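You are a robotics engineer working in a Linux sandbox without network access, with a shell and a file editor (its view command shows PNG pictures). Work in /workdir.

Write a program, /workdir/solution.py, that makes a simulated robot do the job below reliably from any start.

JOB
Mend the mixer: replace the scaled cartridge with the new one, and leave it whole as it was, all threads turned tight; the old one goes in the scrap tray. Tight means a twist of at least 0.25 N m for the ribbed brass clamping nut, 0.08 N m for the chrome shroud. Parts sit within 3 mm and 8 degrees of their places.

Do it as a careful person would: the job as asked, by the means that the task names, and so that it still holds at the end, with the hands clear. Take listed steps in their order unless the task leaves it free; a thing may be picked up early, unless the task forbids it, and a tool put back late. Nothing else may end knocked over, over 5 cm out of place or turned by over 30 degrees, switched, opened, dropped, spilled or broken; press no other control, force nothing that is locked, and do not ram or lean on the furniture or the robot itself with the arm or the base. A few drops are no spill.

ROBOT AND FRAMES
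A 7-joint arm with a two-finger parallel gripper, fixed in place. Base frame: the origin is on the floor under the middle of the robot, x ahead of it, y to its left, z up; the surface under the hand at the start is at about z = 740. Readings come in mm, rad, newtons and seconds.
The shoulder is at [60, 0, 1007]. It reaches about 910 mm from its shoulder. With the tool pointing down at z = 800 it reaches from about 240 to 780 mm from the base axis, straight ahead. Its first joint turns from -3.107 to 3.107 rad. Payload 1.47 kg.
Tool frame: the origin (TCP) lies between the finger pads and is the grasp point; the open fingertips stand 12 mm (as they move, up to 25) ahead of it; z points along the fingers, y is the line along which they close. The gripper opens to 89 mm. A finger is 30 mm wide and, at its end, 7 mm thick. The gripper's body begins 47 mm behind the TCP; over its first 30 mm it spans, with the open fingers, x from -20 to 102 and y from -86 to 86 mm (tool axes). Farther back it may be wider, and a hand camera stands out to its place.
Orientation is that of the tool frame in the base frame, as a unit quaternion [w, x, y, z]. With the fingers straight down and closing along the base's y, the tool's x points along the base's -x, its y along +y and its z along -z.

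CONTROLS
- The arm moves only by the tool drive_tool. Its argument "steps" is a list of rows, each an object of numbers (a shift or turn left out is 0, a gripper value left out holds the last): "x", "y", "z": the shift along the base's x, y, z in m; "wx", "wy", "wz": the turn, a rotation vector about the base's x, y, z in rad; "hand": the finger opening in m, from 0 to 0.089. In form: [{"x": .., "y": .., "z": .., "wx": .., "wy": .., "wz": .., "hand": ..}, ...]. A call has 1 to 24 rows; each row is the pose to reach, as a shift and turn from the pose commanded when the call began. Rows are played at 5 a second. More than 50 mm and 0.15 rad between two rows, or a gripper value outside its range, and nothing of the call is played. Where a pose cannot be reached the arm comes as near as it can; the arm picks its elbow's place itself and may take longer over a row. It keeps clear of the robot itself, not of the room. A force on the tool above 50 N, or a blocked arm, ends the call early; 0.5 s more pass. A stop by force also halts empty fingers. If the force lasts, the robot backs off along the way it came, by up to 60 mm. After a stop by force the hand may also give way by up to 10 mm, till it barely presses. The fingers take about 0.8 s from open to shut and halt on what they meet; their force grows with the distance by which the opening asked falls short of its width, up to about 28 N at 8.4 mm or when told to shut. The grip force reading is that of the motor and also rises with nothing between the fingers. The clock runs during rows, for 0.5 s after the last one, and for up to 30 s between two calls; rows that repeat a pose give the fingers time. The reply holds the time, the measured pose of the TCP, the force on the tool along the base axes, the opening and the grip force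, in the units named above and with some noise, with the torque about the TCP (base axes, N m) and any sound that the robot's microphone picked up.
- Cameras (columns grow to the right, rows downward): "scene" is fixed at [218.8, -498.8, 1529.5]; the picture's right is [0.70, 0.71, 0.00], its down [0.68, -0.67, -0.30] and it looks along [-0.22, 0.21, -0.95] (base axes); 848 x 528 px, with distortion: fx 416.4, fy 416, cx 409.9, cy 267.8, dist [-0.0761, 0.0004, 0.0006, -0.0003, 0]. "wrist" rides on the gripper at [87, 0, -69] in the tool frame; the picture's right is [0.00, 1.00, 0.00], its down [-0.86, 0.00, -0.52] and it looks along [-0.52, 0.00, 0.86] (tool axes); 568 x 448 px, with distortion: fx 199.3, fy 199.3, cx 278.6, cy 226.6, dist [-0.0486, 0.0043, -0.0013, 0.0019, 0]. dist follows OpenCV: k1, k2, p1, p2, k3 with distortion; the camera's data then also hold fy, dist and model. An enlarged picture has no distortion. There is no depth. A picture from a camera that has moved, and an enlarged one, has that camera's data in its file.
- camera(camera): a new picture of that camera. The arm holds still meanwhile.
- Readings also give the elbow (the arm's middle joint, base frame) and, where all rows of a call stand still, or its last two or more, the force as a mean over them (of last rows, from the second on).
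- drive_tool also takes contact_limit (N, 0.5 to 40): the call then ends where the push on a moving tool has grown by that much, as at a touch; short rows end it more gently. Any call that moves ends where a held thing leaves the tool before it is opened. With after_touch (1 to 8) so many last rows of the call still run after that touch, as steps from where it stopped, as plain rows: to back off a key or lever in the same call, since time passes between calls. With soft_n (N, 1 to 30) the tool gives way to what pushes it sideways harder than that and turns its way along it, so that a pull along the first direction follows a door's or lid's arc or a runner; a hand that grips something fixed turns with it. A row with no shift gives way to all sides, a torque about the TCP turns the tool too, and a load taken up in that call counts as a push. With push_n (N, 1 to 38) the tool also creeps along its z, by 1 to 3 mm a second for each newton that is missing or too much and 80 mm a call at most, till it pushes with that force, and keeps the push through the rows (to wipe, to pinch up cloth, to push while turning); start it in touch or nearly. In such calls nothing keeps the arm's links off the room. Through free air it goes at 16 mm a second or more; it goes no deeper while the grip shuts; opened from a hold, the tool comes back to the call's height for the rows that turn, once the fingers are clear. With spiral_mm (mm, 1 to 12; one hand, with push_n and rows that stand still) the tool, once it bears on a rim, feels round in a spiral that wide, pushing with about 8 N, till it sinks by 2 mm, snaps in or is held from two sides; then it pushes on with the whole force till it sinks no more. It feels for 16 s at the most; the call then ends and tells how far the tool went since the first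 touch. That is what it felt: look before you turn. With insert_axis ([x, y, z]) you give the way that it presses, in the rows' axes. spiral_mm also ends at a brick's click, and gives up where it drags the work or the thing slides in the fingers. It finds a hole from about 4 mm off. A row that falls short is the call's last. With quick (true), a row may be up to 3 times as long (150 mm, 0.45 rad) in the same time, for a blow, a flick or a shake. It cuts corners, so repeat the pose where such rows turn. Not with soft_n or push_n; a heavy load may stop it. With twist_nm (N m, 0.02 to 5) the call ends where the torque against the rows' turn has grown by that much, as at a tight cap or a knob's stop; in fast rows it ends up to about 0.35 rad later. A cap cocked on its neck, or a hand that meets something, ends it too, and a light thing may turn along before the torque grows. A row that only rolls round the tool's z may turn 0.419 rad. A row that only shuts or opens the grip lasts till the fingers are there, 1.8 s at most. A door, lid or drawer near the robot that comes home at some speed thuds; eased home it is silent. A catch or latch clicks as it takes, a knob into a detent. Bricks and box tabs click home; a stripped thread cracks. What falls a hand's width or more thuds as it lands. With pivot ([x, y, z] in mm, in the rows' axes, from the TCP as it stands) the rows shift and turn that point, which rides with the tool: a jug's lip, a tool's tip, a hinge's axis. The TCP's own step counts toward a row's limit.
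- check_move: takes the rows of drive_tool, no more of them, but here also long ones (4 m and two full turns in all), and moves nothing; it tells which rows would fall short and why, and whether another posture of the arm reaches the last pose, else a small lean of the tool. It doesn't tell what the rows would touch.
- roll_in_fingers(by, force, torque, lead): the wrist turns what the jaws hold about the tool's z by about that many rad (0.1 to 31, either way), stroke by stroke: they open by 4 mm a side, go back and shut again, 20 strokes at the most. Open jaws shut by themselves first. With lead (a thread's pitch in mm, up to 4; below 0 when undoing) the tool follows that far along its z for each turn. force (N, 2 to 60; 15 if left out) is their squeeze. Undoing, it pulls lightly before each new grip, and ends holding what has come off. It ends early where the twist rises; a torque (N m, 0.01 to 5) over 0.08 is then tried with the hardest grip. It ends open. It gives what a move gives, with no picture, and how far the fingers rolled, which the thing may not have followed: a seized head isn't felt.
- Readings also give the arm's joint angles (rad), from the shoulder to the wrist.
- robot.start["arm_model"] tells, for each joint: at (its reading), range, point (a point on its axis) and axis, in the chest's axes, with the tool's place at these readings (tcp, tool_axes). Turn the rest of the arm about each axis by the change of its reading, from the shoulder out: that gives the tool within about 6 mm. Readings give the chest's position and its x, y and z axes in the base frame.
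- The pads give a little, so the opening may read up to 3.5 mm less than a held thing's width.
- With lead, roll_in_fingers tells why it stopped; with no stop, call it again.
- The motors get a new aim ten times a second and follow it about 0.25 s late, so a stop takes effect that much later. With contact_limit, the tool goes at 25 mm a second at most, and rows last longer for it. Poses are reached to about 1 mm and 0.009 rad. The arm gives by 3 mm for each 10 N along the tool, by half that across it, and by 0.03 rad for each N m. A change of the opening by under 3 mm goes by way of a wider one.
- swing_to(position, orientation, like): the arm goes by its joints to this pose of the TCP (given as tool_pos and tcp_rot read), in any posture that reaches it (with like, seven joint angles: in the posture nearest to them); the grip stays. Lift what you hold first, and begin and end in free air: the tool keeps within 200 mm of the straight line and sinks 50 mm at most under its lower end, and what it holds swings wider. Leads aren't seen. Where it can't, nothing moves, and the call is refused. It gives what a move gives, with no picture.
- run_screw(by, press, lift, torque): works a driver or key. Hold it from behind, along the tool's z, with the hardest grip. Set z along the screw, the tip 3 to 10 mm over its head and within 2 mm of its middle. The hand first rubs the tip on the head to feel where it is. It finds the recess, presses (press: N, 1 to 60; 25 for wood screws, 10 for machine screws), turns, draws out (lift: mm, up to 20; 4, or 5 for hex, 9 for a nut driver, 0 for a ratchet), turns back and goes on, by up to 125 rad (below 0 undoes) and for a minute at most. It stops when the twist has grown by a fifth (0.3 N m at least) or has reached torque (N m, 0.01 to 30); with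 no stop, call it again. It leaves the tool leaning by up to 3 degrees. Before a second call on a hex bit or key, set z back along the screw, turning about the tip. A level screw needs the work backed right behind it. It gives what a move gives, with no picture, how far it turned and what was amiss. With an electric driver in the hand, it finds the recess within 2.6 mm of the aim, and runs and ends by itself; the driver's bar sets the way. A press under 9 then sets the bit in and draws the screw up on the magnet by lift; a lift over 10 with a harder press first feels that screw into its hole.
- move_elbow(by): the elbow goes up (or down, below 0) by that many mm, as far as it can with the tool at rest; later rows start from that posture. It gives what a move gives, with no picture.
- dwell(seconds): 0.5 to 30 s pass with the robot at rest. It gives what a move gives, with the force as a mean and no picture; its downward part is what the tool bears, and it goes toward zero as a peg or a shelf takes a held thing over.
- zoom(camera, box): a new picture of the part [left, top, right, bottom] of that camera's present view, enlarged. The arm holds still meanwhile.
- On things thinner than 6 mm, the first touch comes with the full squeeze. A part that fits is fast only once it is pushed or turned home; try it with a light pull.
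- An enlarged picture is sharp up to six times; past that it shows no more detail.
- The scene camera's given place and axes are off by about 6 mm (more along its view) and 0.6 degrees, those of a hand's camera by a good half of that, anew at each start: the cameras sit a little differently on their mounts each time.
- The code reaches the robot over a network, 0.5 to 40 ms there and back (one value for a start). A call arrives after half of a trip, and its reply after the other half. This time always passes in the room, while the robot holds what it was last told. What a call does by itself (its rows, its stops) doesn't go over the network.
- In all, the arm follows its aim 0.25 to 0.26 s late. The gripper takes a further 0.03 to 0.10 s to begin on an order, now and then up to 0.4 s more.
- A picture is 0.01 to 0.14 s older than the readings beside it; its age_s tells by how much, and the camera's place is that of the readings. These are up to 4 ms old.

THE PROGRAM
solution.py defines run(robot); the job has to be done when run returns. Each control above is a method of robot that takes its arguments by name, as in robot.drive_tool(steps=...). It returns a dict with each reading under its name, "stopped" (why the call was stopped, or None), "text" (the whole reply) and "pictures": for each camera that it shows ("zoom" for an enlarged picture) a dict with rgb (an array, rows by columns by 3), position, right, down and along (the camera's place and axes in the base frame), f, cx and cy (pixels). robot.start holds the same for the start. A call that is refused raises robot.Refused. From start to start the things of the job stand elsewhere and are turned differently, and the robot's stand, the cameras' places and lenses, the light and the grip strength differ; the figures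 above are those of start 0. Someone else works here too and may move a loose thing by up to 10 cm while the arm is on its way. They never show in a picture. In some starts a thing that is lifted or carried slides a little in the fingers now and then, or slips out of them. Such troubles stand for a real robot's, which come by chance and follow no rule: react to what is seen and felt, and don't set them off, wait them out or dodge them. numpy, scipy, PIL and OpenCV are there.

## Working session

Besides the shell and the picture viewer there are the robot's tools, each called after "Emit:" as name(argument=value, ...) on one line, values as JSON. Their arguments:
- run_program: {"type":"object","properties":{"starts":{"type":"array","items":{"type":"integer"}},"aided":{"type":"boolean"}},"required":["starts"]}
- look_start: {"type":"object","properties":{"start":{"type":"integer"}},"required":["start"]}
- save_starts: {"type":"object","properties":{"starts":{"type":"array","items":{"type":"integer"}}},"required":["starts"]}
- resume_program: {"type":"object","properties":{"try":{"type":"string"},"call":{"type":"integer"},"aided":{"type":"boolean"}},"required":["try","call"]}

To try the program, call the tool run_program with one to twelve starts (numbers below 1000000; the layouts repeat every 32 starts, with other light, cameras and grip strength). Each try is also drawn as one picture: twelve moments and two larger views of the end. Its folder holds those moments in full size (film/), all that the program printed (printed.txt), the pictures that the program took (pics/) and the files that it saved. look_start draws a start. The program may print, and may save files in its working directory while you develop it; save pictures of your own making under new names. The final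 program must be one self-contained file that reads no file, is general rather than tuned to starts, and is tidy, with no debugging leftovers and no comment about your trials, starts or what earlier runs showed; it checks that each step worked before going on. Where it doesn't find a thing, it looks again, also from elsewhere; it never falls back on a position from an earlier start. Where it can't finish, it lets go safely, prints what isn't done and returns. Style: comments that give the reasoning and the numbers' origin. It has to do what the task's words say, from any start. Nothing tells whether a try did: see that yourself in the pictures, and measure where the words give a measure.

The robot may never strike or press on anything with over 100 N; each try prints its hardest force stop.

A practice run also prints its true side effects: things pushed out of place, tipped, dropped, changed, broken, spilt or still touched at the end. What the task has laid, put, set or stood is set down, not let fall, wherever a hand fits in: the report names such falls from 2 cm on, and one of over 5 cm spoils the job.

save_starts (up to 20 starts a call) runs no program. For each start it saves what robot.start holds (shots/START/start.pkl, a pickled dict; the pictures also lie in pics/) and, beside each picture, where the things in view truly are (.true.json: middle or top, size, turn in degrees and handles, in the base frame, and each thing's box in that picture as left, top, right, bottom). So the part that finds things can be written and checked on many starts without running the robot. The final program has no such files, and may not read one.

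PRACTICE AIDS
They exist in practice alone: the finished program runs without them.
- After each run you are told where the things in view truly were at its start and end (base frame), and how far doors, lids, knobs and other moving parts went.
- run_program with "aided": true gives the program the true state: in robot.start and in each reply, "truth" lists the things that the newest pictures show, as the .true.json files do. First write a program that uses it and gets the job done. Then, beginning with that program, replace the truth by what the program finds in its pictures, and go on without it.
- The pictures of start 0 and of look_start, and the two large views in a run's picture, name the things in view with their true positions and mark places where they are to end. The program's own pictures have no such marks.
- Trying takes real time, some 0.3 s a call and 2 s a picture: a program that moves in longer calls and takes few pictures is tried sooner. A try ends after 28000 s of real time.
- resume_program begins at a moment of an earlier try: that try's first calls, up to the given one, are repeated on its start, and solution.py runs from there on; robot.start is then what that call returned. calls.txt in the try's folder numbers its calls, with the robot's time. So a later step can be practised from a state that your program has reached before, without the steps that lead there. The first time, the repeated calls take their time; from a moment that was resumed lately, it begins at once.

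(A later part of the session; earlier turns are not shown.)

```bash
cd /workdir && cat src/e_parts.py src/f_find.py
```

```text
# ---------------------------------------------------------------- the things on the table

def mirrored(half):
    return half + [(x, -y, z) for x, y, z in half[::-1]]


# The shapes are measured from enlarged pictures of the parts. The mixer's frame has its origin on
# the table under the axis and x along the spout; lever and cartridge have x along handle and lug.
BODY = Shape([(0, 0), (27, 0), (27, 80), (0, 80)], boxes=[[(26, -15.5, 61), (138.5, 15.5, 70.3)]],
             chains=[mirrored([(-75, 0.1, 5), (-75, 45, 5), (75, 45, 5)])])
NECK = Shape([(18.3, 0), (19.75, 0), (19.75, 21.2), (18.3, 21.2)],
             chains=[[(19.2, y, 11), (19.2, y, 21.2), (17.7, y, 21.2), (17.7, y, 11)] for y in (-4.2, 4.2)])
CARTRIDGE = Shape([(0, 0), (17.4, 0), (17.4, 33.6), (11.8, 33.6), (11.8, 53.6), (0, 54)],
                  boxes=[[(-4.6, -4.6, 54), (4.6, 4.6, 70.8)], [(17, -4, 10.4), (20.4, 4, 21.5)]])
WASHER = Shape([(12.65, 0.3), (17, 0), (17.25, 5.4), (12.55, 5)])
NUT = Shape([(21, 0), (23.9, 0), (23.2, 32.9), (12.65, 32.9), (12.65, 29.8), (21, 29)])
RING = Shape([(12.6, 0.3), (17, 0), (16.95, 7), (12.7, 6.8)])
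SHROUD = Shape([(24.8, 0), (27, 0), (25.5, 51), (21, 54.7), (13, 54.7), (13, 52.3), (21.3, 52.3), (23.5, 42.5)])
LEVER = Shape([(0, 0), (21.8, 0), (20.4, 24.9), (0, 25)],
              chains=[mirrored([(18, 12.2, 24.7), (72.8, 9, 28.6), (77, 7.2, 29.1), (78.8, 3, 29.3)])])

STEM_TOP = 891.0
TRAY = np.array([65.0, 50.0])
TRAY_FLOOR, TRAY_RIM = 744.0, 775.0
TRAY_WALL = np.array([p + UP * 25 for p in grid([*TRAY, 10], 5) if np.any(np.abs(p[:2]) == TRAY)])
# The leaflet's stand covers 420 x 193 and rises to 265 at 60 degrees from its front edge, at -y.
BOARD = np.array([210.0, 96.5])
WEDGE = np.array([(x, y, z) for x in (-210, 210) for y, z in ((-96.5, 0), (96.5, 0), (56.5, 265))])


class Part:
    """A loose part. Its foot is at `seat` when it is in place and at `entry` just above its first
    close fit. Standing, it is held `width` wide with the fingertips `bite` above its foot; lying,
    with the fingers' middle at `waist`. `key` is the direction of its x axis from the spout's,
    where that matters, and `twist` what its thread is to be tightened to."""

    def __init__(self, name, shape, seat, entry, width, bite, waist=None, key=None, twist=0.0, colour=None):
        self.name, self.shape, self.seat, self.entry = name, shape, seat, entry
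        self.width, self.bite, self.waist = width, bite, waist
        self.key, self.twist, self.colour = key, twist, colour
        self.pose = None
        self.tightened = False

    @property
    def middle(self):
        return self.pose.place(self.shape.middle)

    @property
    def upright(self):
        return self.pose.axes[2, 2] > 0.7

    @property
    def lying(self):
        return abs(self.pose.axes[2, 2]) <= 0.7

    def askew(self, pose):
        """The pose tipped about the part's middle, by 14 and 29 degrees to eight sides."""
        middle = Pose(pose.place(self.shape.middle))
        return [Pose(middle.origin, turned(at(angle * unit(k * math.pi / 4), 0))) @ middle.inverse() @ pose
                for angle in (0.25, 0.5) for k in range(8)]

    def grounded(self, pose):
        return pose.lifted(TABLE - pose.place(self.shape.cloud)[:, 2].min())

    def rests(self, xy):
        """For each way it can come to rest on the table with its middle over xy, poses all round."""
        # (attitude, number of directions to try)
        ways = [(STILL, 1 if self.key is None else 60)]
        if self.shape is LEVER:
            # On its edge, the lever rolls by 9 degrees till the handle's tip lies on the table.
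            on_edge = [rotvec_of(turned([0, 0.16, 0]) @ turned([side * math.pi / 2, 0, 0])) for side in (1, -1)]
            ways += [(attitude, 60) for attitude in ([math.pi, 0, 0], *on_edge)]
        elif self.waist is not None:
            ways.append(([0, -math.pi / 2, 0], 36))
            if self.shape is not CARTRIDGE:
                ways.append(([math.pi, 0, 0], 1))
        yaw = self.pose.yaw if self.pose else 0.0
        for attitude, count in ways:
            tipped = self.grounded(Pose(STILL, turned(attitude)) @ Pose(-self.shape.middle))
            yield [Pose.upright(xy, 0, yaw + 2 * math.pi * k / count) @ tipped for k in range(count)]


def hand_boxes(opening):
    """(low corner, high corner) in the tool frame: the fingers' tips and roots, the body, the arm behind it."""
    tip, inner = tips_ahead(opening), opening / 2
    boxes = [[(-20, -86, -77), (102, 86, -47)], [(-50, -60, -250), (102, 60, -77)]]
    for front, thick in ((tip, 9), (tip - 15, 16), (tip - 32, 40)):
        boxes += [[(-15, inner, -47), (15, inner + thick, front)], [(-15, -inner - thick, -47), (15, -inner, front)]]
    return np.array(boxes, float)


class Bench:
    """What is known of the things on the table, and of the one in the hand."""

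    def __init__(self):
        self.lever = Part("lever", LEVER, 875, 895, 43.4, 2, waist=2, key=0.0)
        # The job asks for 0.08 and 0.25 N m. The shroud meets a hard stop at 0.16, so 0.2 means
        # that it is home; the nut gains 0.035 a degree, and the pads slip on it from about 0.5.
        self.shroud = Part("shroud", SHROUD, 820, 866, 53.5, 18, waist=31, twist=0.2)
        self.nut = Part("clamping nut", NUT, 830, 848, 46.8, 8, waist=21, twist=0.36, colour="brass")
        self.ring = Part("stop ring", RING, 863, 877, 33.2, 0.7, colour="red")
        self.washer = Part("slip washer", WASHER, 854, 877, 33.6, 0.7, colour="white")
        self.old = Part("scaled cartridge", CARTRIDGE, 820, 845, 24, 35.5, waist=40, key=math.pi / 2)
        self.new = Part("new cartridge", CARTRIDGE, 820, 845, 24, 35.5, waist=40, key=math.pi / 2, colour="blue")
        self.cover = [self.lever, self.shroud, self.ring, self.nut, self.washer]
        self.parts = self.cover + [self.old, self.new]
        self.mixer = self.tray = self.board = None
        # The part in the hand, its pose in the tool frame, and the opening that holds it.
        self.held, self.grip, self.held_width = None, None, 0.0

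    def seat(self, part):
        return Pose.upright(self.mixer.xy, part.seat, self.mixer.yaw + (part.key or 0.0))

    @property
    def table(self):
        """The mixer's frame, or that turned by half, so that y points away from the robot.
        In it the table reaches about 700 to either side, and from 340 to 380 to the front."""
        return self.mixer @ Pose.upright([0, 0], 0, math.pi * (self.mixer.local(at(SHOULDER, 0))[1] > 0))

    def on_table(self, xy):
        x, y, _ = self.table.local(at(xy, 0))
        return abs(x) < 660 and y > -340

    def on_mixer(self, part):
        return part.pose is not None and length(part.middle[:2] - self.mixer.xy) < 25 and part.middle[2] > 815

    def in_tray(self, part):
        return bool(np.all(np.abs(self.tray.local(part.middle)[:2]) < TRAY - 12)) and part.middle[2] < TRAY_RIM + 15

    def things(self, but=None, near=None):
        """(shape, pose) of the mixer and of the parts that are neither `but` nor in the hand."""
        if self.mixer is None:
            return []
        parts = [p for p in self.parts if p.pose is not None and p is not but and p is not self.held]
        things = [(BODY, self.mixer), (NECK, self.seat(self.new))] + [(p.shape, p.pose) for p in parts]
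        return [thing for thing in things if near is None or length(thing[1].xy - near) < 130]

    def has_room(self, part, pose):
        """False where the part would have the mixer or the tray's wall right inside it."""
        walls = [self.mixer.place(BODY.cloud)] + ([self.tray.place(TRAY_WALL)] if self.tray else [])
        points, shape = pose.local(np.vstack(walls)), part.shape
        return np.sum((np.hypot(points[:, 0], points[:, 1]) < shape.radius - 7)
                      & (points[:, 2] > 3) & (points[:, 2] < shape.height - 3)) < 3

    def obstacles(self, but=None):
        """Points all over the things on the table."""
        clouds = [np.zeros((1, 3))] + [pose.place(shape.cloud) for shape, pose in self.things(but)]
        if self.tray is not None:
            clouds.append(self.tray.place(TRAY_WALL))
        if self.board is not None:
            # It is found to about 10 mm, so it is taken 15 larger all round.
            block = grid([*(BOARD + 15), 135], 15) + UP * 135
            slope = (block[:, 1] + BOARD[1] + 15) * math.tan(math.pi / 3) - block[:, 2]
            shell = (slope >= 0) & ((slope < 30) | (np.abs(block[:, 0]) > BOARD[0]))
            clouds.append(self.board.place(block[shell]))
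        return np.vstack(clouds)

    def lowest(self, tool, opening):
        """The height of the lowest corner of the fingers or of what they hold."""
        tips = grid([1, 1, 0], 1) * [15, opening / 2 + 7, 0] + UP * tips_ahead(opening)
        points = tips if self.held is None else np.vstack([tips, self.grip.place(self.held.shape.cloud)])
        return tool.place(points)[:, 2].min()


def hand_gap(tool, opening, obstacles):
    """The least distance from hand and wrist to the obstacles; 100 stands for any more than that."""
    near = tool.local(obstacles[np.linalg.norm(obstacles - tool.origin, axis=1) < 420])
    boxes = hand_boxes(opening)
    outside = np.maximum(np.maximum(boxes[:, 0] - near[:, None], near[:, None] - boxes[:, 1]), 0)
    wrist = np.linalg.norm(near - tool.local(wrist_of(tool)), axis=1) - 60
    return min(np.linalg.norm(outside, axis=-1).min(initial=100), wrist.min(initial=100))


# ---------------------------------------------------------------- getting about and finding things

# No loose thing stands taller than the cartridge, 812, so above this height only known ones are in the way.
FREE = 828.0
# The foot of a part on its way onto or off the mixer waits this high, clear of the stem.
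HOVER = STEM_TOP + 20
# A part that is there has 0.6 of its edges confirmed or more, other things up to 0.47.
SURE = 0.56


def ball(middle, radius):
    return middle + radius * np.vstack([np.eye(3), -np.eye(3), grid([1, 1, 1], 1) / math.sqrt(3)])


class Pilot:
    """Takes the hand through free air."""

    def __init__(self, arm, bench):
        self.arm, self.bench = arm, bench

    def gaps(self, tools, opening):
        """The room that the hand, with what it holds, has at each pose."""
        bench = self.bench
        obstacles = bench.obstacles()
        gaps = np.array([hand_gap(tool, opening, obstacles) for tool in tools])
        if bench.held:
            points = np.array([(tool @ bench.grip).place(bench.held.shape.cloud) for tool in tools])
            gaps = np.minimum(gaps, cKDTree(obstacles).query(points, distance_upper_bound=100)[0].min(1))
        return gaps

    def raised(self, tool, level, opening):
        """The pose, lifted so far that nothing of the hand or its load is lower than `level`."""
        return tool.lifted(max(0.0, level - self.bench.lowest(tool, opening)))

    def go(self, goal, opening=None):
        """Straight to the goal if that way is clear, else over the stem (892), the lever (909) or the leaflet (1005)."""
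        start = self.arm.tool
        wide = max(self.arm.opening, opening or 0)
        enough = min(16, *(self.gaps([start, goal], wide) - 1))
        routes = []
        for level in (0, HOVER, 930, 1030):
            corners = [within_reach(self.raised(end, level, wide)) for end in (start, goal)
                       if self.bench.lowest(end, wide) < level - 3] + [goal]
            tools = [tool for a, b in zip([start] + corners, corners) for tool in way(a, b, roll_of(a), step=25)]
            routes.append((min(self.gaps(tools, wide).min(), enough), corners))
            if routes[-1][0] >= enough:
                break
        for corner in max(routes, key=lambda route: route[0])[1]:
            self.arm.raise_elbow()
            # A load is carried at little over half speed.
            self.arm.move(corner, opening, step=28 if self.bench.held else 45)

    def lookout(self, xy, z, heading):
        """A pose for the camera, as near to the one wished for as reach and room allow."""
        opening = self.arm.opening if self.bench.held else 89
        tools = [within_reach(hand_at(xy, height, heading)) for height in np.arange(z, 1070, 30)]
        return tools[int(np.argmax(np.minimum(self.gaps(tools, opening), 18)))]

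    def round_about(self, xy, z, turns):
        """Stops over a place with the camera turned so far from outward, in the order of least turning."""
        for turn in sorted(turns, reverse=bool(self.arm.roll < 0)):
            self.go(self.lookout(xy, z, outward(xy) + turn), None if self.bench.held else 89)
            yield


class Finder:
    """Finds the things in the hand camera's pictures and notes them on the bench."""

    def __init__(self, pilot):
        self.pilot, self.arm, self.bench = pilot, pilot.arm, pilot.bench
        # The table's colour in the hand camera, which all other colours are measured against.
        self.grey = None

    def survey(self):
        """Finds the mixer, the leaflet, the tray and the new cartridge before anything is touched."""
        arm, bench = self.arm, self.bench
        for guess in self.plate_guesses():
            views = self.measure_mixer(guess)
            if views:
                break
        else:
            raise Trouble("the mixer was not found")
        for part in bench.cover + [bench.old]:
            part.pose = bench.seat(part)
        self.grey = Map(views[0], bench.mixer.xy, 250, 6, TABLE).grey
        self.note_board(views)
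        if not self.note_tray(views, bench.mixer.xy, 450):
            self.find_tray()
        places = self.candidates(bench.new, views, bench.mixer.xy)
        if places:
            bench.new.pose = Pose.upright(places[0], TABLE)
        else:
            self.find(bench.new)

    def plate_guesses(self):
        """Places where the plate seems to be: in the first pictures, then in new ones from all round."""
        def guesses(view):
            under = view.frame.origin[:2] + 150 * view.frame.axes[:2, 2]
            grey = Map(view, under, 220, 6, TABLE).grey
            return plates(Map(view, SHOULDER, 850, 5, RIVET_Z, grey))[:2]

        arm, pictures = self.arm, self.arm.robot.start["pictures"]
        yield from guesses(arm.view(pictures["wrist"]))
        yield from guesses(View(pictures["scene"], camera_frame(pictures["scene"])))
        for angle in (0, 0.7, 1.4, -0.7, -1.4, -2.1, 2.1):
            arm.move(hand_at(SHOULDER + 520 * unit(angle), 1060, angle))
            yield from guesses(arm.look())

    def measure_mixer(self, guess):
        """Measures the mixer's pose and the camera's mount from the rivets, seen from five sides.
        Gives the wide pictures taken on the way, or nothing if there is no mixer at the guess."""
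        arm = self.arm
        out = outward(guess.xy)
        # The fingertips pass over the leaflet; the camera stands over the mixer and sees all four rivets.
        arm.move(within_reach(hand_at(guess.xy - 70 * unit(out), 1040, out)), 89)
        wide = [arm.look()]
        found = plates(Map(wide[0], guess.xy, 200, 2.5, RIVET_Z))
        if not found:
            return None
        plate = np.array([*found[0].xy, found[0].yaw])
        area = found[0].place(grid([1, 1, 0], 1) * [*(PLATE + 15), 0])
        close = [arm.zoom(area)]

        def sightings(within):
            return [(view, k, pixel) for view in close for k, rivet in enumerate(rivet_places(plate))
                    if (pixel := find_rivet(view, rivet, within)) is not None]

        if len(first := sightings(14)) < 2:
            return None
        plate = fit_plate(first, [], plate)[0]
        # The hand also shifts between the views, or a turn of the mount would pass for a turn of the mixer.
        for turn, aside, z in ((-3, -0.8, 965), (-1, 0.8, 935), (1, -0.8, 935), (3, 0.8, 965)):
            arm.move(hand_at(plate[:2] - 55 * unit(out + aside), z, out + turn * math.pi / 4))
            wide.append(arm.look())
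            close.append(arm.zoom(area))
        for within, reach in ((12, 0), (3, 3), (2, 1.2)):
            seen = sightings(within)
            if len(seen) < 6:
                return None
            plate, mount, off = fit_plate(seen, [sight_fingertips(view, reach) for view in wide if reach], plate)
            for view in wide + close:
                view.remount(mount)
        if np.median(off) > 0.7:
            return None
        arm.mount = mount
        # The plate looks the same from both ends; the spout and the lever's handle do not.
        self.bench.mixer = max((Pose.upright(plate[:2], TABLE, plate[2] + turn) for turn in (0, math.pi)),
                               key=lambda pose: support(BODY, wide, pose, reach=1)
                               + support(LEVER, wide, pose.lifted(self.bench.lever.seat - TABLE), reach=1))
        return wide

    def note_board(self, views):
        """The leaflet's stand is a white wedge behind the mixer, about parallel to the plate. It stands
        where, cast onto the table from each viewpoint, it covers most white and least bare table."""
        back = self.bench.table
        maps = [Map(view, back.xy, 450, 6, TABLE, Map(view, back.xy, 200, 6, TABLE).grey) for view in views]
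        # Beyond the table's edges floor and wall are light too. The stand's shaded inside is barely so.
        cells = maps[0].xy - back.xy
        near = (np.linalg.norm(cells, axis=-1) < 450) & (cells @ back.axes[:2, 1] > -120)
        votes = [near * (1.0 * (flat.light > 0.2) - (flat.bare & (flat.light < 0.1))) for flat in maps]

        def misfit(p):
            corners = (back @ Pose.upright(p[:2], 0, p[2])).place(WEDGE)
            return -sum(np.mean(vote * flat.behind(corners)) for flat, vote in zip(maps, votes))

        fit = optimize.differential_evolution(misfit, [(-600, 600), (60, 500), (-0.45, 0.45)],
                                              popsize=25, maxiter=40, seed=0, polish=False)
        self.bench.board = back @ Pose.upright(fit.x[:2], 0, fit.x[2]) if fit.fun < -0.005 else None

    def note_tray(self, views, middle, half):
        maps = [Map(view, middle, half, 3, TRAY_RIM - 5, self.grey) for view in views]
        red = agreed(maps, [flat.red for flat in maps])
        found = rectangles(maps[0], red, red, TRAY)
        if found and found[0][0] > 0.55:
            self.bench.tray = found[0][1]
            return True
        return False

    def stations(self):
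        """Places from which all of the table within reach is seen."""
        table = self.bench.table
        x = table.local(at(SHOULDER, 0))[0]
        places = [(x, -150), (0, 0), (max(x - 400, -550), -150), (min(x + 400, 550), -150), (x, 100)]
        return [table.place(at(xy, 0))[:2] for xy in places]

    def find_tray(self):
        """Looks for the tray where it was, with the camera right over it, and then all round."""
        last = [] if self.bench.tray is None else [self.bench.tray.xy]
        for xy in last + self.stations():
            for turns in ([0], [-1.8, 1.8]):
                stops = self.pilot.round_about(xy - 70 * unit(outward(xy)), 960, turns)
                if self.note_tray([self.arm.look() for _ in stops], xy, 350):
                    return
        raise Trouble("the scrap tray was not found")

    def explained(self, flat, part):
        """The cells of a map that are taken up by known things other than the part."""
        bench, body = self.bench, BODY.cloud
        # Column, spout and plate; a colour shows well enough against the plate.
        pieces = [np.hypot(body[:, 0], body[:, 1]) < 28, body[:, 2] > 60] + ([] if part.colour else [body[:, 2] < 10])
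        clouds = [bench.mixer.place(body[piece]) for piece in pieces]
        clouds += [pose.place(shape.cloud) for shape, pose in bench.things(but=part)[1:]]
        clouds += [bench.board.place(WEDGE)] if bench.board else []
        taken = np.any([flat.behind(cloud) for cloud in clouds], axis=0)
        if bench.tray and part.colour in (None, "red"):
            taken |= flat.red & flat.behind(bench.tray.place(grid([1, 1, 1], 1) * [*(TRAY + 8), 18] + UP * 18))
        return flat.grown(taken, 9)

    def candidates(self, part, views, middle):
        """Places, likeliest first, where wide views agree on something new of the part's colour, or of any."""
        maps = [Map(view, middle, 450, 3, TABLE + 12, self.grey) for view in views]
        for flat in maps:
            flat.seen &= ~self.explained(flat, part)
        # Seen from different sides, the top of a thing falls on different cells.
        masks = [flat.grown(getattr(flat, part.colour or "uneven") & flat.seen, 10) for flat in maps]
        places = [blob.mean(0) for blob in maps[0].blobs(agreed(maps, masks) > 0.7, 400) if np.ptp(blob, axis=0).max() < 200]
        places = [xy for xy in places if 240 < length(xy - SHOULDER) < 880 and self.bench.on_table(xy)]
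        fits = []
        for xy in sorted(places, key=lambda xy: length(xy - middle))[:6]:
            others = self.bench.things(but=part, near=xy)
            poses = [search(part.shape, views, poses[::2], grid([30, 30, 0], 3), 3, others) for poses in part.rests(xy)]
            fits.append(max(((support(part.shape, views, pose, others=others)[0], pose) for pose in poses
                             if self.bench.has_room(part, pose)), key=lambda fit: fit[0], default=(0, None)))
        return [pose.place(part.shape.middle)[:2] for score, pose in sorted(fits, key=lambda fit: -fit[0]) if score > 0.4]

    def close_views(self, part, middle, radius):
        """Enlarged pictures from above; only three sides are sure to show the cartridge's lug."""
        turns = (-2.0, 0.0, 2.0) if part.shape is CARTRIDGE else (-0.9, 0.9)
        top = max(middle[2] + part.shape.height / 2, STEM_TOP if middle[2] > 815 else 0)
        return [self.arm.zoom(ball(middle, radius))
                for _ in self.pilot.round_about(middle[:2], max(top + 38, 860), turns)]

    def look_on_table(self, part, xy):
        """(support, pose) from a close look for the part, in any attitude, within 24 mm of a place."""
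        shape = part.shape
        views = self.close_views(part, at(xy, TABLE + min(shape.middle[2], 25)), shape.size + 22)
        others = self.bench.things(but=part, near=xy)
        fits = []
        for poses in part.rests(xy):
            turn = 0.1 * (len(poses) > 1)
            fit = best_fit(shape, views, poses, [24, 24, 0], [3, 3, 0, 0, 0, turn], others=others)
            # It may also rest on the plate or in the tray, 5 mm higher, or on their edge.
            fits.append(plainer(fit, best_fit(shape, views, [fit[1].lifted(3)], [4, 4, 3],
                                              [3, 3, 3, 0.1, 0.1, turn], others=others)))
        fits.sort(key=lambda fit: -fit[0] * self.bench.has_room(part, fit[1]))
        if 0.2 < fits[0][0] < SURE:
            # It may lean on something.
            poses = [part.grounded(pose) for _, rest in fits[:2] for pose in part.askew(rest)]
            fits[0] = plainer(fits[0], best_fit(shape, views, poses, [12, 12, 0], [3, 3, 3, 0.1, 0.1, 0.1], others=others))
        score, pose = fits[0]
        if shape is CARTRIDGE:
            # The square stem fits at each quarter turn, the lug only at one.
            count = 4 if pose.axes[2, 2] > 0.7 else 12
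            poses = [pose @ Pose.upright([0, 0], 0, 2 * math.pi * k / count) for k in range(count)]
            pose = max(poses, key=lambda pose: support(shape, views, pose, reach=0.5, others=others, most=2000))
            score, pose = best_fit(shape, views, [pose], [0, 0, 0], [1, 1, 0, 0, 0, 0.1], pose.axes, others)
        # This also catches a part that was moved between the pictures.
        score = min(score, least_support(shape, views, pose, others) + 0.12)
        # Only their colour tells ring from washer, and the new cartridge from the old.
        flat = Map(views[-1], xy, 80, 1, TABLE, self.grey)
        inside = flat.behind(pose.place(shape.cloud)) & flat.seen
        coloured = np.sum(getattr(flat, part.colour or "blue") & inside) > 0.15 * np.sum(inside)
        return score * (coloured == bool(part.colour) and self.bench.has_room(part, pose)), pose

    def look_on_mixer(self, part):
        """(support, pose) from a close look for the part in its place, or caught anywhere above it."""
        shape, seat = part.shape, self.bench.seat(part)
        rise = (part.entry - part.seat) / 2 + 2
        views = self.close_views(part, seat.place(shape.middle) + UP * 8, shape.size + 14)
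        others = self.bench.things(but=part, near=seat.xy)
        turn = 0.1 * (part.key is not None)
        # The lever sags by 3 degrees on its stem.
        tilt = 0.05 * (shape is LEVER)
        seats = [seat.moved(STILL, UP * k * turn / 3) for k in (range(-6, 7) if turn else [0])]
        fit = best_fit(shape, views, seats, [1, 1, 3], [1, 1, 2, 0, tilt, turn], seat.axes, others)
        free = [3, 3, 3, 0.1, 0.1, turn]
        fit = plainer(fit, best_fit(shape, views, [pose.lifted(rise) for pose in seats], [6, 6, rise], free, others=others))
        if fit[0] < SURE:
            # It may hang askew on the cartridge's neck or stem.
            rise = (STEM_TOP - part.seat) / 2
            fit = plainer(fit, best_fit(shape, views, part.askew(seat.lifted(rise)), [12, 12, rise], free, others=others))
        return fit

    def looks(self, part):
        """Close looks for the part: where it was last, then round that place, then all over the table."""
        bench = self.bench
        last = part.middle if part.pose else at(bench.mixer.xy, TABLE)
        if bench.on_mixer(part) and part.pose.z < STEM_TOP:
            yield self.look_on_mixer(part)
        if part.pose and last[2] < 815:
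            yield self.look_on_table(part, last[:2])
        tried = []
        for count, station in enumerate([last[:2]] + self.stations()):
            views = [self.arm.look() for _ in self.pilot.round_about(station, 980, (-2.0, 0.0, 2.0))]
            for xy in self.candidates(part, views, station)[:2]:
                # It may still have been rolling at the first look, so a place gets two.
                if sum(length(xy - other) < 20 for other in tried) < 2:
                    tried.append(xy)
                    yield self.look_on_table(part, xy)
            if count == 0 and last[2] > 815 and length(last[:2] - bench.mixer.xy) < 60:
                yield self.look_on_mixer(part)
            if count == 0 and length(last[:2] - bench.tray.xy) < 120:
                yield self.look_on_table(part, bench.tray.xy)

    def find(self, part):
        """A doubtful sighting counts where the part was expected, or when no look finds better."""
        best = 0.0, None
        for score, pose in self.looks(part):
            if part.pose and length(pose.origin - part.pose.origin) < 4:
                score += 0.1
            best = max(best, (score, pose), key=lambda fit: fit[0])
            if score > SURE:
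                break
        part.pose = best[1] if best[0] > 0.48 else None
        if part.pose is None:
            raise Lost(f"the {part.name} was not found")

    def look_in_hand(self):
        """Measures how the part lies in the fingers now, for it may have slid."""
        bench, tool = self.bench, self.arm.tool
        if abs(self.arm.opening - bench.held_width) > 2.5:
            raise Trouble(f"the fingers do not hold the {bench.held.name}")
        shape, pose = bench.held.shape, tool @ bench.grip
        views = [self.arm.zoom(ball(pose.place(shape.middle), min(shape.size, 40) + 8))]
        turn = 0.1 * (bench.held.key is not None and bench.grip.tilt < 0.7)
        # The pads centre it between them and its weight draws it along them; all else is rare.
        plain = best_fit(shape, views, [pose], [0, 1, 8], [0, 1, 3, 0, 0, turn], tool.axes)
        pads = tool @ Pose(UP * 15)
        swung = [pads @ Pose(STILL, turned([0, pitch, 0])) @ pads.inverse() @ pose for pitch in np.arange(-4, 5) * 0.12]
        score, pose = plainer(plain, best_fit(shape, views, swung, [6, 0, 8], [3, 1, 3, 0.02, 0.1, turn], tool.axes))
        if score < 0.3:
            raise Trouble(f"the {bench.held.name} is not seen in the fingers")
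        bench.grip = tool.inverse() @ pose
```

```bash
cd /workdir && cat src/b_view.py src/c_shape.py src/c_shape_plate.py
```

```text
# ---------------------------------------------------------------- pictures

def tips_ahead(opening):
    """How far the fingertips stand ahead of the TCP (measured by touching the table)."""
    return float(np.interp(opening, [0, 10, 25, 35, 45, 55, 70, 89], [24.4, 25.3, 25.1, 24.8, 23.6, 22.1, 19, 12.6]))


def camera_frame(picture):
    """Axes: to the picture's right, down, and along the view."""
    return Pose(picture["position"], np.array([picture[k] for k in ("right", "down", "along")], float).T)


class Camera:
    """The lens of a picture at a given frame."""

    def __init__(self, picture, frame, mount):
        self.height, self.width = picture["rgb"].shape[:2]
        self.focal = np.array([picture["f"], picture.get("fy", picture["f"])])
        # The centre is given from the first pixel's corner; here pixels count from its middle.
        self.centre = np.array([picture["cx"], picture["cy"]]) - 0.5
        self.dist = np.array(picture.get("dist", np.zeros(5)), float)
        self.given = frame
        self.remount(mount)

    def remount(self, mount):
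        """Corrects the given frame by three shifts and a rotation vector, in its own axes."""
        self.frame = self.given @ Pose(mount[:3], turned(mount[3:]))

    def project(self, points):
        """Pixels of points; far outside the picture for what the lens cannot show."""
        local = self.frame.local(points)
        depth = np.maximum(local[..., 2], 1e-3)
        x, y = local[..., 0] / depth, local[..., 1] / depth
        r2 = x * x + y * y
        k1, k2, p1, p2 = self.dist[:4]
        gain = 1 + k1 * r2 + k2 * r2 * r2
        pixels = np.stack([x * gain + 2 * p1 * x * y + p2 * (r2 + 2 * x * x),
                           y * gain + p1 * (r2 + 2 * y * y) + 2 * p2 * x * y], -1)
        # The distortion polynomial is no use beyond about 62 degrees off the axis.
        return np.where((r2 < 3.5)[..., None], pixels * self.focal + self.centre, -1e4)

    def pixel_size(self, points):
        return self.frame.local(points)[..., 2] / self.focal[0]


class View(Camera):
    """A picture; for the hand camera with the tool's pose and opening when it was taken."""

    def __init__(self, picture, frame, mount=np.zeros(6), tool=None, opening=0.0):
        super().__init__(picture, frame, mount)
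        self.tool, self.opening = tool, opening
        # In logarithms a step in colour has the same size in light and in shade.
        self.log = np.log(picture["rgb"].astype(np.float32) + 12)
        self._slopes = {}

    @staticmethod
    def sample(image, pixels):
        """Interpolated values of a three-channel image of this view."""
        if not pixels.size:
            return np.zeros((*pixels.shape[:-1], 3))
        rows = pixels.reshape(-1, pixels.shape[-2], 2).astype(np.float32)
        values = cv2.remap(image, rows, None, cv2.INTER_LINEAR, borderMode=cv2.BORDER_REPLICATE)
        return values.reshape(*pixels.shape[:-1], 3)

    def slopes(self, blur):
        """Colour gradients along columns and rows, scaled so that an edge reads as its step."""
        if blur not in self._slopes:
            soft = cv2.GaussianBlur(self.log, (0, 0), blur) * np.float32(math.sqrt(2 * math.pi * (blur ** 2 + 1)))
            self._slopes[blur] = np.gradient(soft, axis=1), np.gradient(soft, axis=0)
        return self._slopes[blur]

    def shows(self, points):
        """Which points are in the picture and not behind the gripper."""
        pixels = self.project(points)
        seen = ((pixels >= 2) & (pixels <= [self.width - 3, self.height - 3])).all(-1)
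        if self.tool is None:
            return seen
        eye = self.tool.local(self.frame.origin)
        rays = self.tool.local(points) - eye
        # The fingers fill the slab 16 to each side of the closing line and widen towards the palm.
        # A ray that misses them where it first passes a pad's face within that slab misses them altogether.
        enters, leaves = ((x - eye[0]) / np.minimum(rays[..., 0], -1e-6) for x in (16, -16))
        share = np.clip((self.opening / 2 - 0.5) / np.maximum(np.abs(rays[..., 1]), 1e-6), enters, leaves)
        beside = share * np.abs(rays[..., 1]) - self.opening / 2
        behind = tips_ahead(self.opening) + 1.5 - eye[2] - share * rays[..., 2]
        finger = (share < 1) & (behind > 0) & (beside > np.minimum(-0.6, 2 - behind / 8)) & (beside < 14 + behind)
        palm = (enters < 1) & (eye[2] + enters * rays[..., 2] < -42)
        return seen & ~finger & ~palm


class Map:
    """A view laid flat on a level plane, with its colours taken relative to the grey table top."""

    def __init__(self, view, middle, half, cell, z, grey=None):
        ticks = np.arange(-half, half + cell / 2, cell)
        self.cell, self.z, self.eye = cell, z, view.frame.origin
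        self.xy = np.stack(np.meshgrid(ticks, ticks), -1) + middle
        points = np.dstack([self.xy, np.full(self.xy.shape[:2], z)])
        self.seen = view.shows(points)
        log = view.sample(view.log, view.project(points))
        if grey is None:
            # The table covers most of every map, so the median is its colour.
            grey = np.median(log[self.seen], axis=0) if self.seen.any() else np.zeros(3)
        self.grey = grey
        self.colour = (log - grey) * self.seen[..., None]
        red, green, blue = np.moveaxis(self.colour, -1, 0)
        self.light = (red + green + blue) / 3
        self.blueness = blue - red
        self.steel = (blue - red > 0.16) & (blue - red < 0.75) & (blue - green > 0.04) & (green - red > 0.04)
        self.blue = (blue - red > 0.8) & (blue - green > 0.3)
        self.red = (red - green > 0.4) & (green - blue < 0.25)
        self.brass = (green - blue > 0.3) & (red - green > 0.0)
        self.white = (self.light > 0.45) & (np.ptp(self.colour, axis=-1) < 0.25)
        self.bare = self.seen & (np.abs(self.light) < 0.45) & (np.ptp(self.colour, axis=-1) < 0.13)

    @property
    def uneven(self):
        """Chrome has the table's own colour, but sharp edges, which the table and soft shadows have not."""
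        size = np.ones((3, 3), np.uint8)
        step = (cv2.dilate(self.colour, size) - cv2.erode(self.colour, size)).max(-1)
        return (cv2.erode(self.seen.astype(np.uint8), size) > 0) & (step > 0.3)

    def behind(self, points):
        """The cells that a convex thing with these corners hides."""
        drop = np.maximum(self.eye[2] - points[:, 2:], 20)
        cast = self.eye[:2] + (points[:, :2] - self.eye[:2]) * (self.eye[2] - self.z) / drop
        outline = cv2.convexHull(np.round((cast - self.xy[0, 0]) / self.cell).astype(np.int32))
        return cv2.fillConvexPoly(np.zeros(self.seen.shape, np.uint8), outline, 1) > 0

    def grown(self, mask, by):
        return ndimage.distance_transform_edt(~mask) * self.cell <= by if mask.any() else mask

    def blobs(self, mask, least):
        """The places of each patch of a mask that covers `least` mm^2 or more, largest first."""
        labels, count = ndimage.label(mask)
        sizes = np.bincount(labels.ravel(), minlength=count + 1)[1:] * self.cell ** 2
        return [self.xy[labels == k + 1] for k in np.argsort(-sizes) if sizes[k] >= least]


def rectangles(flat, inside, outside, half, angles=np.arange(0, math.pi, math.pi / 36), rim_to=math.inf):
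    """(score, pose), best first, of rectangles on a map that are filled with `inside` and have no
    `outside` on a rim round them. The rim counts only up to `rim_to` along their y axis."""
    n = int((length(half) + 25) / flat.cell)
    cells = np.stack(np.meshgrid(*[np.arange(-n, n + 1) * flat.cell] * 2), -1)

    def share(image, zone):
        return cv2.filter2D(image.astype(np.float32), -1, zone / np.float32(zone.sum()), borderType=cv2.BORDER_CONSTANT)

    scores = []
    for angle in angles:
        along, across = cells @ unit(angle), cells @ unit(angle + math.pi / 2)
        beyond = np.maximum(np.abs(along) - half[0], np.abs(across) - half[1])
        scores.append(share(inside, beyond < 0) - share(outside, (beyond > 0) & (beyond < 22) & (across < rim_to)))
    best, which = np.max(scores, axis=0), np.argmax(scores, axis=0)
    peaks = np.argwhere((best == ndimage.maximum_filter(best, n)) & (best > 0.12))
    return sorted(((float(best[i, j]), Pose.upright(flat.xy[i, j], TABLE, angles[which[i, j]])) for i, j in peaks),
                  key=lambda found: -found[0])


def agreed(maps, masks):
    """For each cell, the share of the maps that see it in which it is marked."""
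    return sum(mask & flat.seen for flat, mask in zip(maps, masks)) / np.maximum(sum(flat.seen for flat in maps), 1)


# ---------------------------------------------------------------- fitting shapes to edges

# Edges are rows of a point and its direction, this far apart.
SPACING = 1.5


def circle(radius, z):
    angles = np.linspace(0, 2 * math.pi, int(2 * math.pi * radius / SPACING), endpoint=False)
    c, s = np.cos(angles), np.sin(angles)
    return np.column_stack([radius * c, radius * s, z + 0 * c, -s, c, 0 * c])


def line(a, b):
    count = max(1, int(length(b - a) / SPACING))
    along = (np.arange(count)[:, None] + 0.5) / count
    return np.hstack([a + along * (b - a), np.tile((b - a) / length(b - a), (count, 1))])


class Shape:
    """A body of revolution, given by the (radius, height) corners of its cross-section, with
    boxes (two opposite corners each) and open chains of straight edges. Its origin is its foot."""

    GRAIN = 0.25

    def __init__(self, section, boxes=(), chains=()):
        self.section = np.array(section, float)
        self.boxes = np.array(boxes, float).reshape(-1, 2, 3)
        self.radius, self.height = self.section.max(0)
        pieces = [circle(r, z) for r, z in self.section if r > 0]
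        for box in self.boxes:
            corners = box[np.indices((2, 2, 2)).reshape(3, -1).T, np.arange(3)]
            pieces += [line(a, b) for a in corners for b in corners if np.sum(b > a) == 1 and np.all(b >= a)]
        for chain in chains:
            pieces += [line(a, b) for a, b in zip(np.array(chain, float), np.array(chain[1:], float))]
        self.fixed = np.vstack(pieces)
        self.middle = UP * self.fixed[:, 2].max() / 2
        self.size = np.linalg.norm(self.fixed[:, :3] - self.middle, axis=1).max()
        # A loose cloud over its surface serves to keep other things off it.
        walls = [circle(*(a + share * (b - a))) for a, b in zip(self.section, self.section[1:])
                 if b[1] - a[1] > 12 for share in np.arange(10, b[1] - a[1], 10) / (b[1] - a[1])]
        self.cloud = np.vstack([self.fixed[::4]] + [wall[::6] for wall in walls])[:, :3]
        # The solid is shaved by a grain so that it does not hide its own edges.
        solid = np.zeros((int(self.height / self.GRAIN) + 8, int(self.radius / self.GRAIN) + 8), np.uint8)
        cv2.fillPoly(solid, [np.round(self.section / self.GRAIN + [0, 3]).astype(np.int32)], 1)
        self.solid = cv2.erode(solid, np.ones((3, 3), np.uint8))

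    def holds(self, points):
        row = np.clip(np.round(points[..., 2] / self.GRAIN + 3), 0, self.solid.shape[0] - 1).astype(int)
        column = np.minimum(np.hypot(points[..., 0], points[..., 1]) / self.GRAIN, self.solid.shape[1] - 1).astype(int)
        inside = self.solid[row, column] > 0
        for low, high in self.boxes:
            inside |= ((points > low + 0.4) & (points < high - 0.4)).all(-1)
        return inside

    def edges(self, view, pose, others=()):
        """Points and directions, in the shape's frame, of the edges that a view shows of it.
        `others` are (shape, pose) of things that may stand in front."""
        eye = pose.local(view.frame.origin)
        pieces = [self.fixed]
        for (r, z), (next_r, next_z) in zip(self.section, self.section[1:]):
            # Rising stretches of the section are outer walls: their outline depends on the viewpoint.
            if next_z - z > 3 and 0 < r < length(eye[:2]):
                for side in (1, -1):
                    out = unit(bearing(eye) + side * math.acos(r / length(eye[:2])))
                    pieces.append(line(at(r * out, z), at(next_r * out, next_z)))
        points, directions = np.hsplit(np.vstack(pieces), 2)
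        rays = (eye - points) / np.linalg.norm(eye - points, axis=1, keepdims=True)
        way = points + np.concatenate([np.arange(1, 10, 0.7), np.arange(10, 80, 1.4)])[:, None, None] * rays
        hidden = self.holds(way)
        for shape, place in others:
            hidden |= shape.holds(place.local(pose.place(way)))
        seen = ~hidden.any(0) & view.shows(pose.place(points))
        return points[seen], directions[seen]


def normals_of(view, pose, points, directions):
    along = view.project(pose.place(points + 0.1 * directions)) - view.project(pose.place(points))
    return along[:, ::-1] * [1, -1] / np.maximum(np.linalg.norm(along, axis=1, keepdims=True), 1e-9)


def edge_strength(view, pixels, normals, blur):
    """The step in colour across each normal, less the one along it, which is texture or grain."""
    du, dv = (view.sample(slope, pixels) for slope in view.slopes(blur))
    nu, nv = normals[..., :1], normals[..., 1:]
    return np.maximum(np.linalg.norm(du * nu + dv * nv, axis=-1) - np.linalg.norm(dv * nu - du * nv, axis=-1), 0)


def saturated(strength):
    """The table's own mottling stays under 0.05; from about 0.3 on an edge is beyond doubt."""
    return strength ** 2 / (strength ** 2 + 0.12 ** 2)


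def blur_for(view, pose, reach):
    """Pixels of blur that spread an edge over `reach` mm, in steps of half an octave."""
    pixels = max(1.0, reach / max(view.pixel_size(pose.origin), 1e-3))
    return 2 ** (round(2 * math.log2(min(pixels, 16))) / 2)


def support(shape, views, pose, shifts=STILL[None], reach=0.2, others=(), most=400):
    """For each shift of the pose, the share of the shape's edges that the views confirm."""
    total, count = np.zeros(len(shifts)), 0
    for view in views:
        points, directions = shape.edges(view, pose, others)
        thin = slice(None, None, len(points) // most + 1)
        normals = normals_of(view, pose, points[thin], directions[thin])
        pixels = view.project(pose.place(points[thin]) + shifts[:, None])
        total += saturated(edge_strength(view, pixels, normals, blur_for(view, pose, reach))).sum(1)
        count += len(normals)
    return total / max(count, 30)


def least_support(shape, views, pose, others):
    """A check on a fit: its support in the worst of the views that have most of it in sight, with edges
    of each direction counting about alike, so that one long edge of another thing does not pass for it."""
    scores = []
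    for view in views:
        points, directions = shape.edges(view, pose, others)
        if len(points) > max(30, 0.55 * len(shape.edges(view, pose)[0])):
            normals = normals_of(view, pose, points, directions)
            alike = np.sum(np.abs(normals @ normals.T) > math.cos(0.27), axis=1)
            strength = edge_strength(view, view.project(pose.place(points)), normals, blur_for(view, pose, 0.2))
            scores.append(np.average(saturated(strength), weights=1 / (alike + 10)))
    return min(scores, default=0.35)


def grid(reach, step):
    """Shifts that fill a box of these half sizes."""
    ticks = [np.arange(-(r // step), r // step + 1) * step for r in reach]
    return np.stack(np.meshgrid(*ticks), -1).reshape(-1, 3).astype(float)


def search(shape, views, poses, shifts, step, others=()):
    """The best supported of the poses under all the shifts."""
    scores = np.array([support(shape, views, pose, shifts, step / 2, others, most=160) for pose in poses])
    which, shift = np.unravel_index(np.argmax(scores), scores.shape)
    return poses[which].moved(shifts[shift])


def match_edges(view, pose, points, directions, reach):
    """A sighting: for each edge point the strongest edge in the picture within `reach` mm across it."""
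    normals = normals_of(view, pose, points, directions)
    pixels = view.project(pose.place(points))
    ticks = np.linspace(-1, 1, 21)
    span = max(reach / view.pixel_size(pose.origin), 2.0)
    strength = edge_strength(view, pixels + span * ticks[:, None, None] * normals, normals,
                             blur_for(view, pose, reach / 5))
    peak = (strength[1:-1] >= strength[:-2]) & (strength[1:-1] > strength[2:])
    best = 1 + np.argmax(peak * strength[1:-1] * np.exp(-2 * ticks[1:-1, None] ** 2), axis=0)
    before, top, after = (strength[best + k, np.arange(len(points))] for k in (-1, 0, 1))
    offset = span * (ticks[best] + 0.05 * np.clip((after - before) / np.maximum(2 * top - before - after, 1e-6), -1, 1))
    return view, points, pixels + offset[:, None] * normals, normals, np.sqrt(saturated(top)) * peak.any(0)


def misses(sightings, pose):
    """How far, in mm, each sighted point lies off its edge, times its weight."""
    return np.concatenate([((view.project(pose.place(points)) - pixels) * normals).sum(1)
                           * view.pixel_size(pose.place(points)) * weights
                           for view, points, pixels, normals, weights in sightings])


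def softened(off, most):
    """Misses that level off at `most`, so that a wrong edge pulls but little."""
    return off / np.sqrt(1 + (off / most) ** 2)


def refine(shape, views, guess, slack, axes=np.eye(3), others=()):
    """Pulls a pose onto the edges. `slack` says how far it may well lie from the guess
    along and about `axes`; a freedom without slack is held."""
    freedoms = np.diag(np.array(slack, float))[np.array(slack) > 0]

    def posed(values):
        change = values @ freedoms
        return guess.moved(axes @ change[:3], axes @ change[3:])

    scaled = np.zeros(len(freedoms))
    for reach in (2.0, 1.2, 0.7, 0.5):
        pose = posed(scaled)
        sightings = [match_edges(view, pose, *shape.edges(view, pose, others), reach) for view in views]

        def residuals(values):
            # Neighbouring points err alike, so each counts as if it were good to 0.5 mm only.
            return np.concatenate([softened(misses(sightings, posed(values)), reach / 4) / 0.5, values])

        scaled = optimize.least_squares(residuals, scaled, method="lm", max_nfev=12 * len(scaled) + 12).x
    return posed(scaled)


def best_fit(shape, views, guesses, reach, slack, axes=np.eye(3), others=()):
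    """(support, pose) of the best of the guesses, each shifted by up to `reach` along `axes`."""
    step = max(1.0, max(reach) / 8)
    pose = search(shape, views, guesses, grid(reach, step) @ axes.T, step, others)
    if step > 1.5:
        pose = search(shape, views, [pose], grid(np.minimum(reach, step), 1) @ axes.T, 1, others)
    pose = refine(shape, views, pose, slack, axes, others)
    return support(shape, views, pose, others=others)[0], pose


def plainer(plain, free):
    """Of two fits the one with fewer freedoms, unless the other is far better, or better and clearly elsewhere:
    more freedoms always gain up to a tenth of support, and bring a millimetre of noise."""
    change = plain[1].inverse() @ free[1]
    elsewhere = length(change.origin) > 3.5 or change.tilt > 0.07
    return free if free[0] > plain[0] + (0.04 if elsewhere else 0.16) else plain


# ---------------------------------------------------------------- the mixer's plate and the camera's mount

# The mixer's steel-blue plate is 150 x 90, centred on the axis, with a rivet of 8.5 near each corner.
PLATE = np.array([75.0, 45.0])
RIVETS = np.array([[63.0, 33.0], [63.0, -33.0], [-63.0, 33.0], [-63.0, -33.0]])
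RIVET_Z = 746.5
# The outline of a wide open fingertip in the tool frame, measured from the hand camera's pictures:
# end and back of the finger, front and far edge of its pad.
FINGERTIP = [[(15, 47.5, 10.6), (15, 51.5, 10.6)], [(15, 52.1, 9), (15, 52.1, -4)],
             [(9, 44.4, 9.9), (-9, 44.4, 9.9)], [(-13.7, 44.4, 3), (-13.7, 44.4, -12)]]


def plates(flat):
    """Poses, best first, of steel-blue rectangles within reach that have bare table round them."""
    # The mixer hides a part of the plate and of the table, so what is neither counts for little.
    other = 1.5 * flat.steel + 0.6 * (flat.seen & ~flat.bare & ~flat.steel)
    return [pose for _, pose in rectangles(flat, flat.steel, other, PLATE) if 300 < length(pose.xy - SHOULDER) < 800]


def rivet_places(pose):
    """The rivets of a plate at pose (x, y, direction)."""
    xy = pose[:2] + RIVETS @ np.array([unit(pose[2]), unit(pose[2] + math.pi / 2)])
    return np.column_stack([xy, np.full(4, RIVET_Z)])


def find_rivet(view, guess, within):
    """The pixel of the grey disc on steel blue near a guessed place, or None."""
    flat = Map(view, guess[:2], within + 9, 0.25, RIVET_Z, grey=np.zeros(3))
    radius = np.hypot(*np.meshgrid(*[np.arange(-32, 33) * flat.cell] * 2))
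    disc, rim = np.clip(4.5 - radius, 0, 0.5), np.clip(1.9 - np.abs(radius - 6.1), 0, 0.5)
    disc, rim = (disc / disc.sum()).astype(np.float32), (rim / rim.sum()).astype(np.float32)
    blueness = flat.blueness.astype(np.float32)
    around = cv2.filter2D(blueness, -1, rim)
    spread = np.sqrt(np.maximum(cv2.filter2D(blueness ** 2, -1, rim) - around ** 2, 0))
    contrast = around - cv2.filter2D(blueness, -1, disc)
    # An uneven surround means the plate's edge or the chrome body, not a rivet.
    score = contrast - 2 * spread
    whole = cv2.filter2D(flat.seen.astype(np.float32), -1, rim) > 0.99
    score[~whole | (np.linalg.norm(flat.xy - guess[:2], axis=-1) > within)] = -1
    i, j = np.unravel_index(np.argmax(score), score.shape)
    if score[i, j] < 0.1:
        return None
    near = np.s_[i - 4:i + 5, j - 4:j + 5]
    weight = np.maximum(contrast[near] - 0.9 * contrast[near].max(), 0)
    return view.project(at(np.tensordot(weight, flat.xy[near], 2) / weight.sum(), RIVET_Z))


def sight_fingertips(view, reach):
    edges = np.vstack([line(*(np.array(ends) * [1, side, 1])) for ends in FINGERTIP for side in (1, -1)])
    return match_edges(view, view.tool, *np.hsplit(edges, 2), reach)


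def fit_plate(rivets, tips, pose):
    """The plate's pose and the hand camera's mount error from rivets, as (view, number, pixel), and sightings
    of the fingertips. Seen from several sides, an error of the mount turns with the hand while the plate stays.
    Only the fingertips, being much nearer, tell a shifted camera from a turned one."""
    def rivet_misses(p):
        places = rivet_places(p[:3])
        for view, *_ in rivets + tips:
            view.remount(p[3:])
        return np.array([(view.project(places[k]) - pixel) * view.pixel_size(places[k]) for view, k, pixel in rivets])

    def residuals(p):
        # Rivets are good to 0.2 mm; the mount is off by about 3 mm and 0.006 rad.
        far = rivet_misses(p).ravel() / 0.2
        near = [softened(misses([sighting], sighting[0].tool), 0.4) for sighting in tips]
        return np.concatenate([far, *near, p[3:6] / 3, p[6:] / 0.006])

    fit = optimize.least_squares(residuals, np.concatenate([pose, np.zeros(6)]), loss="soft_l1", f_scale=2,
                                 x_scale=[1, 1, 0.01, 1, 1, 1, 0.005, 0.005, 0.005])
    return fit.x[:3], fit.x[3:], np.linalg.norm(rivet_misses(fit.x), axis=1)
```

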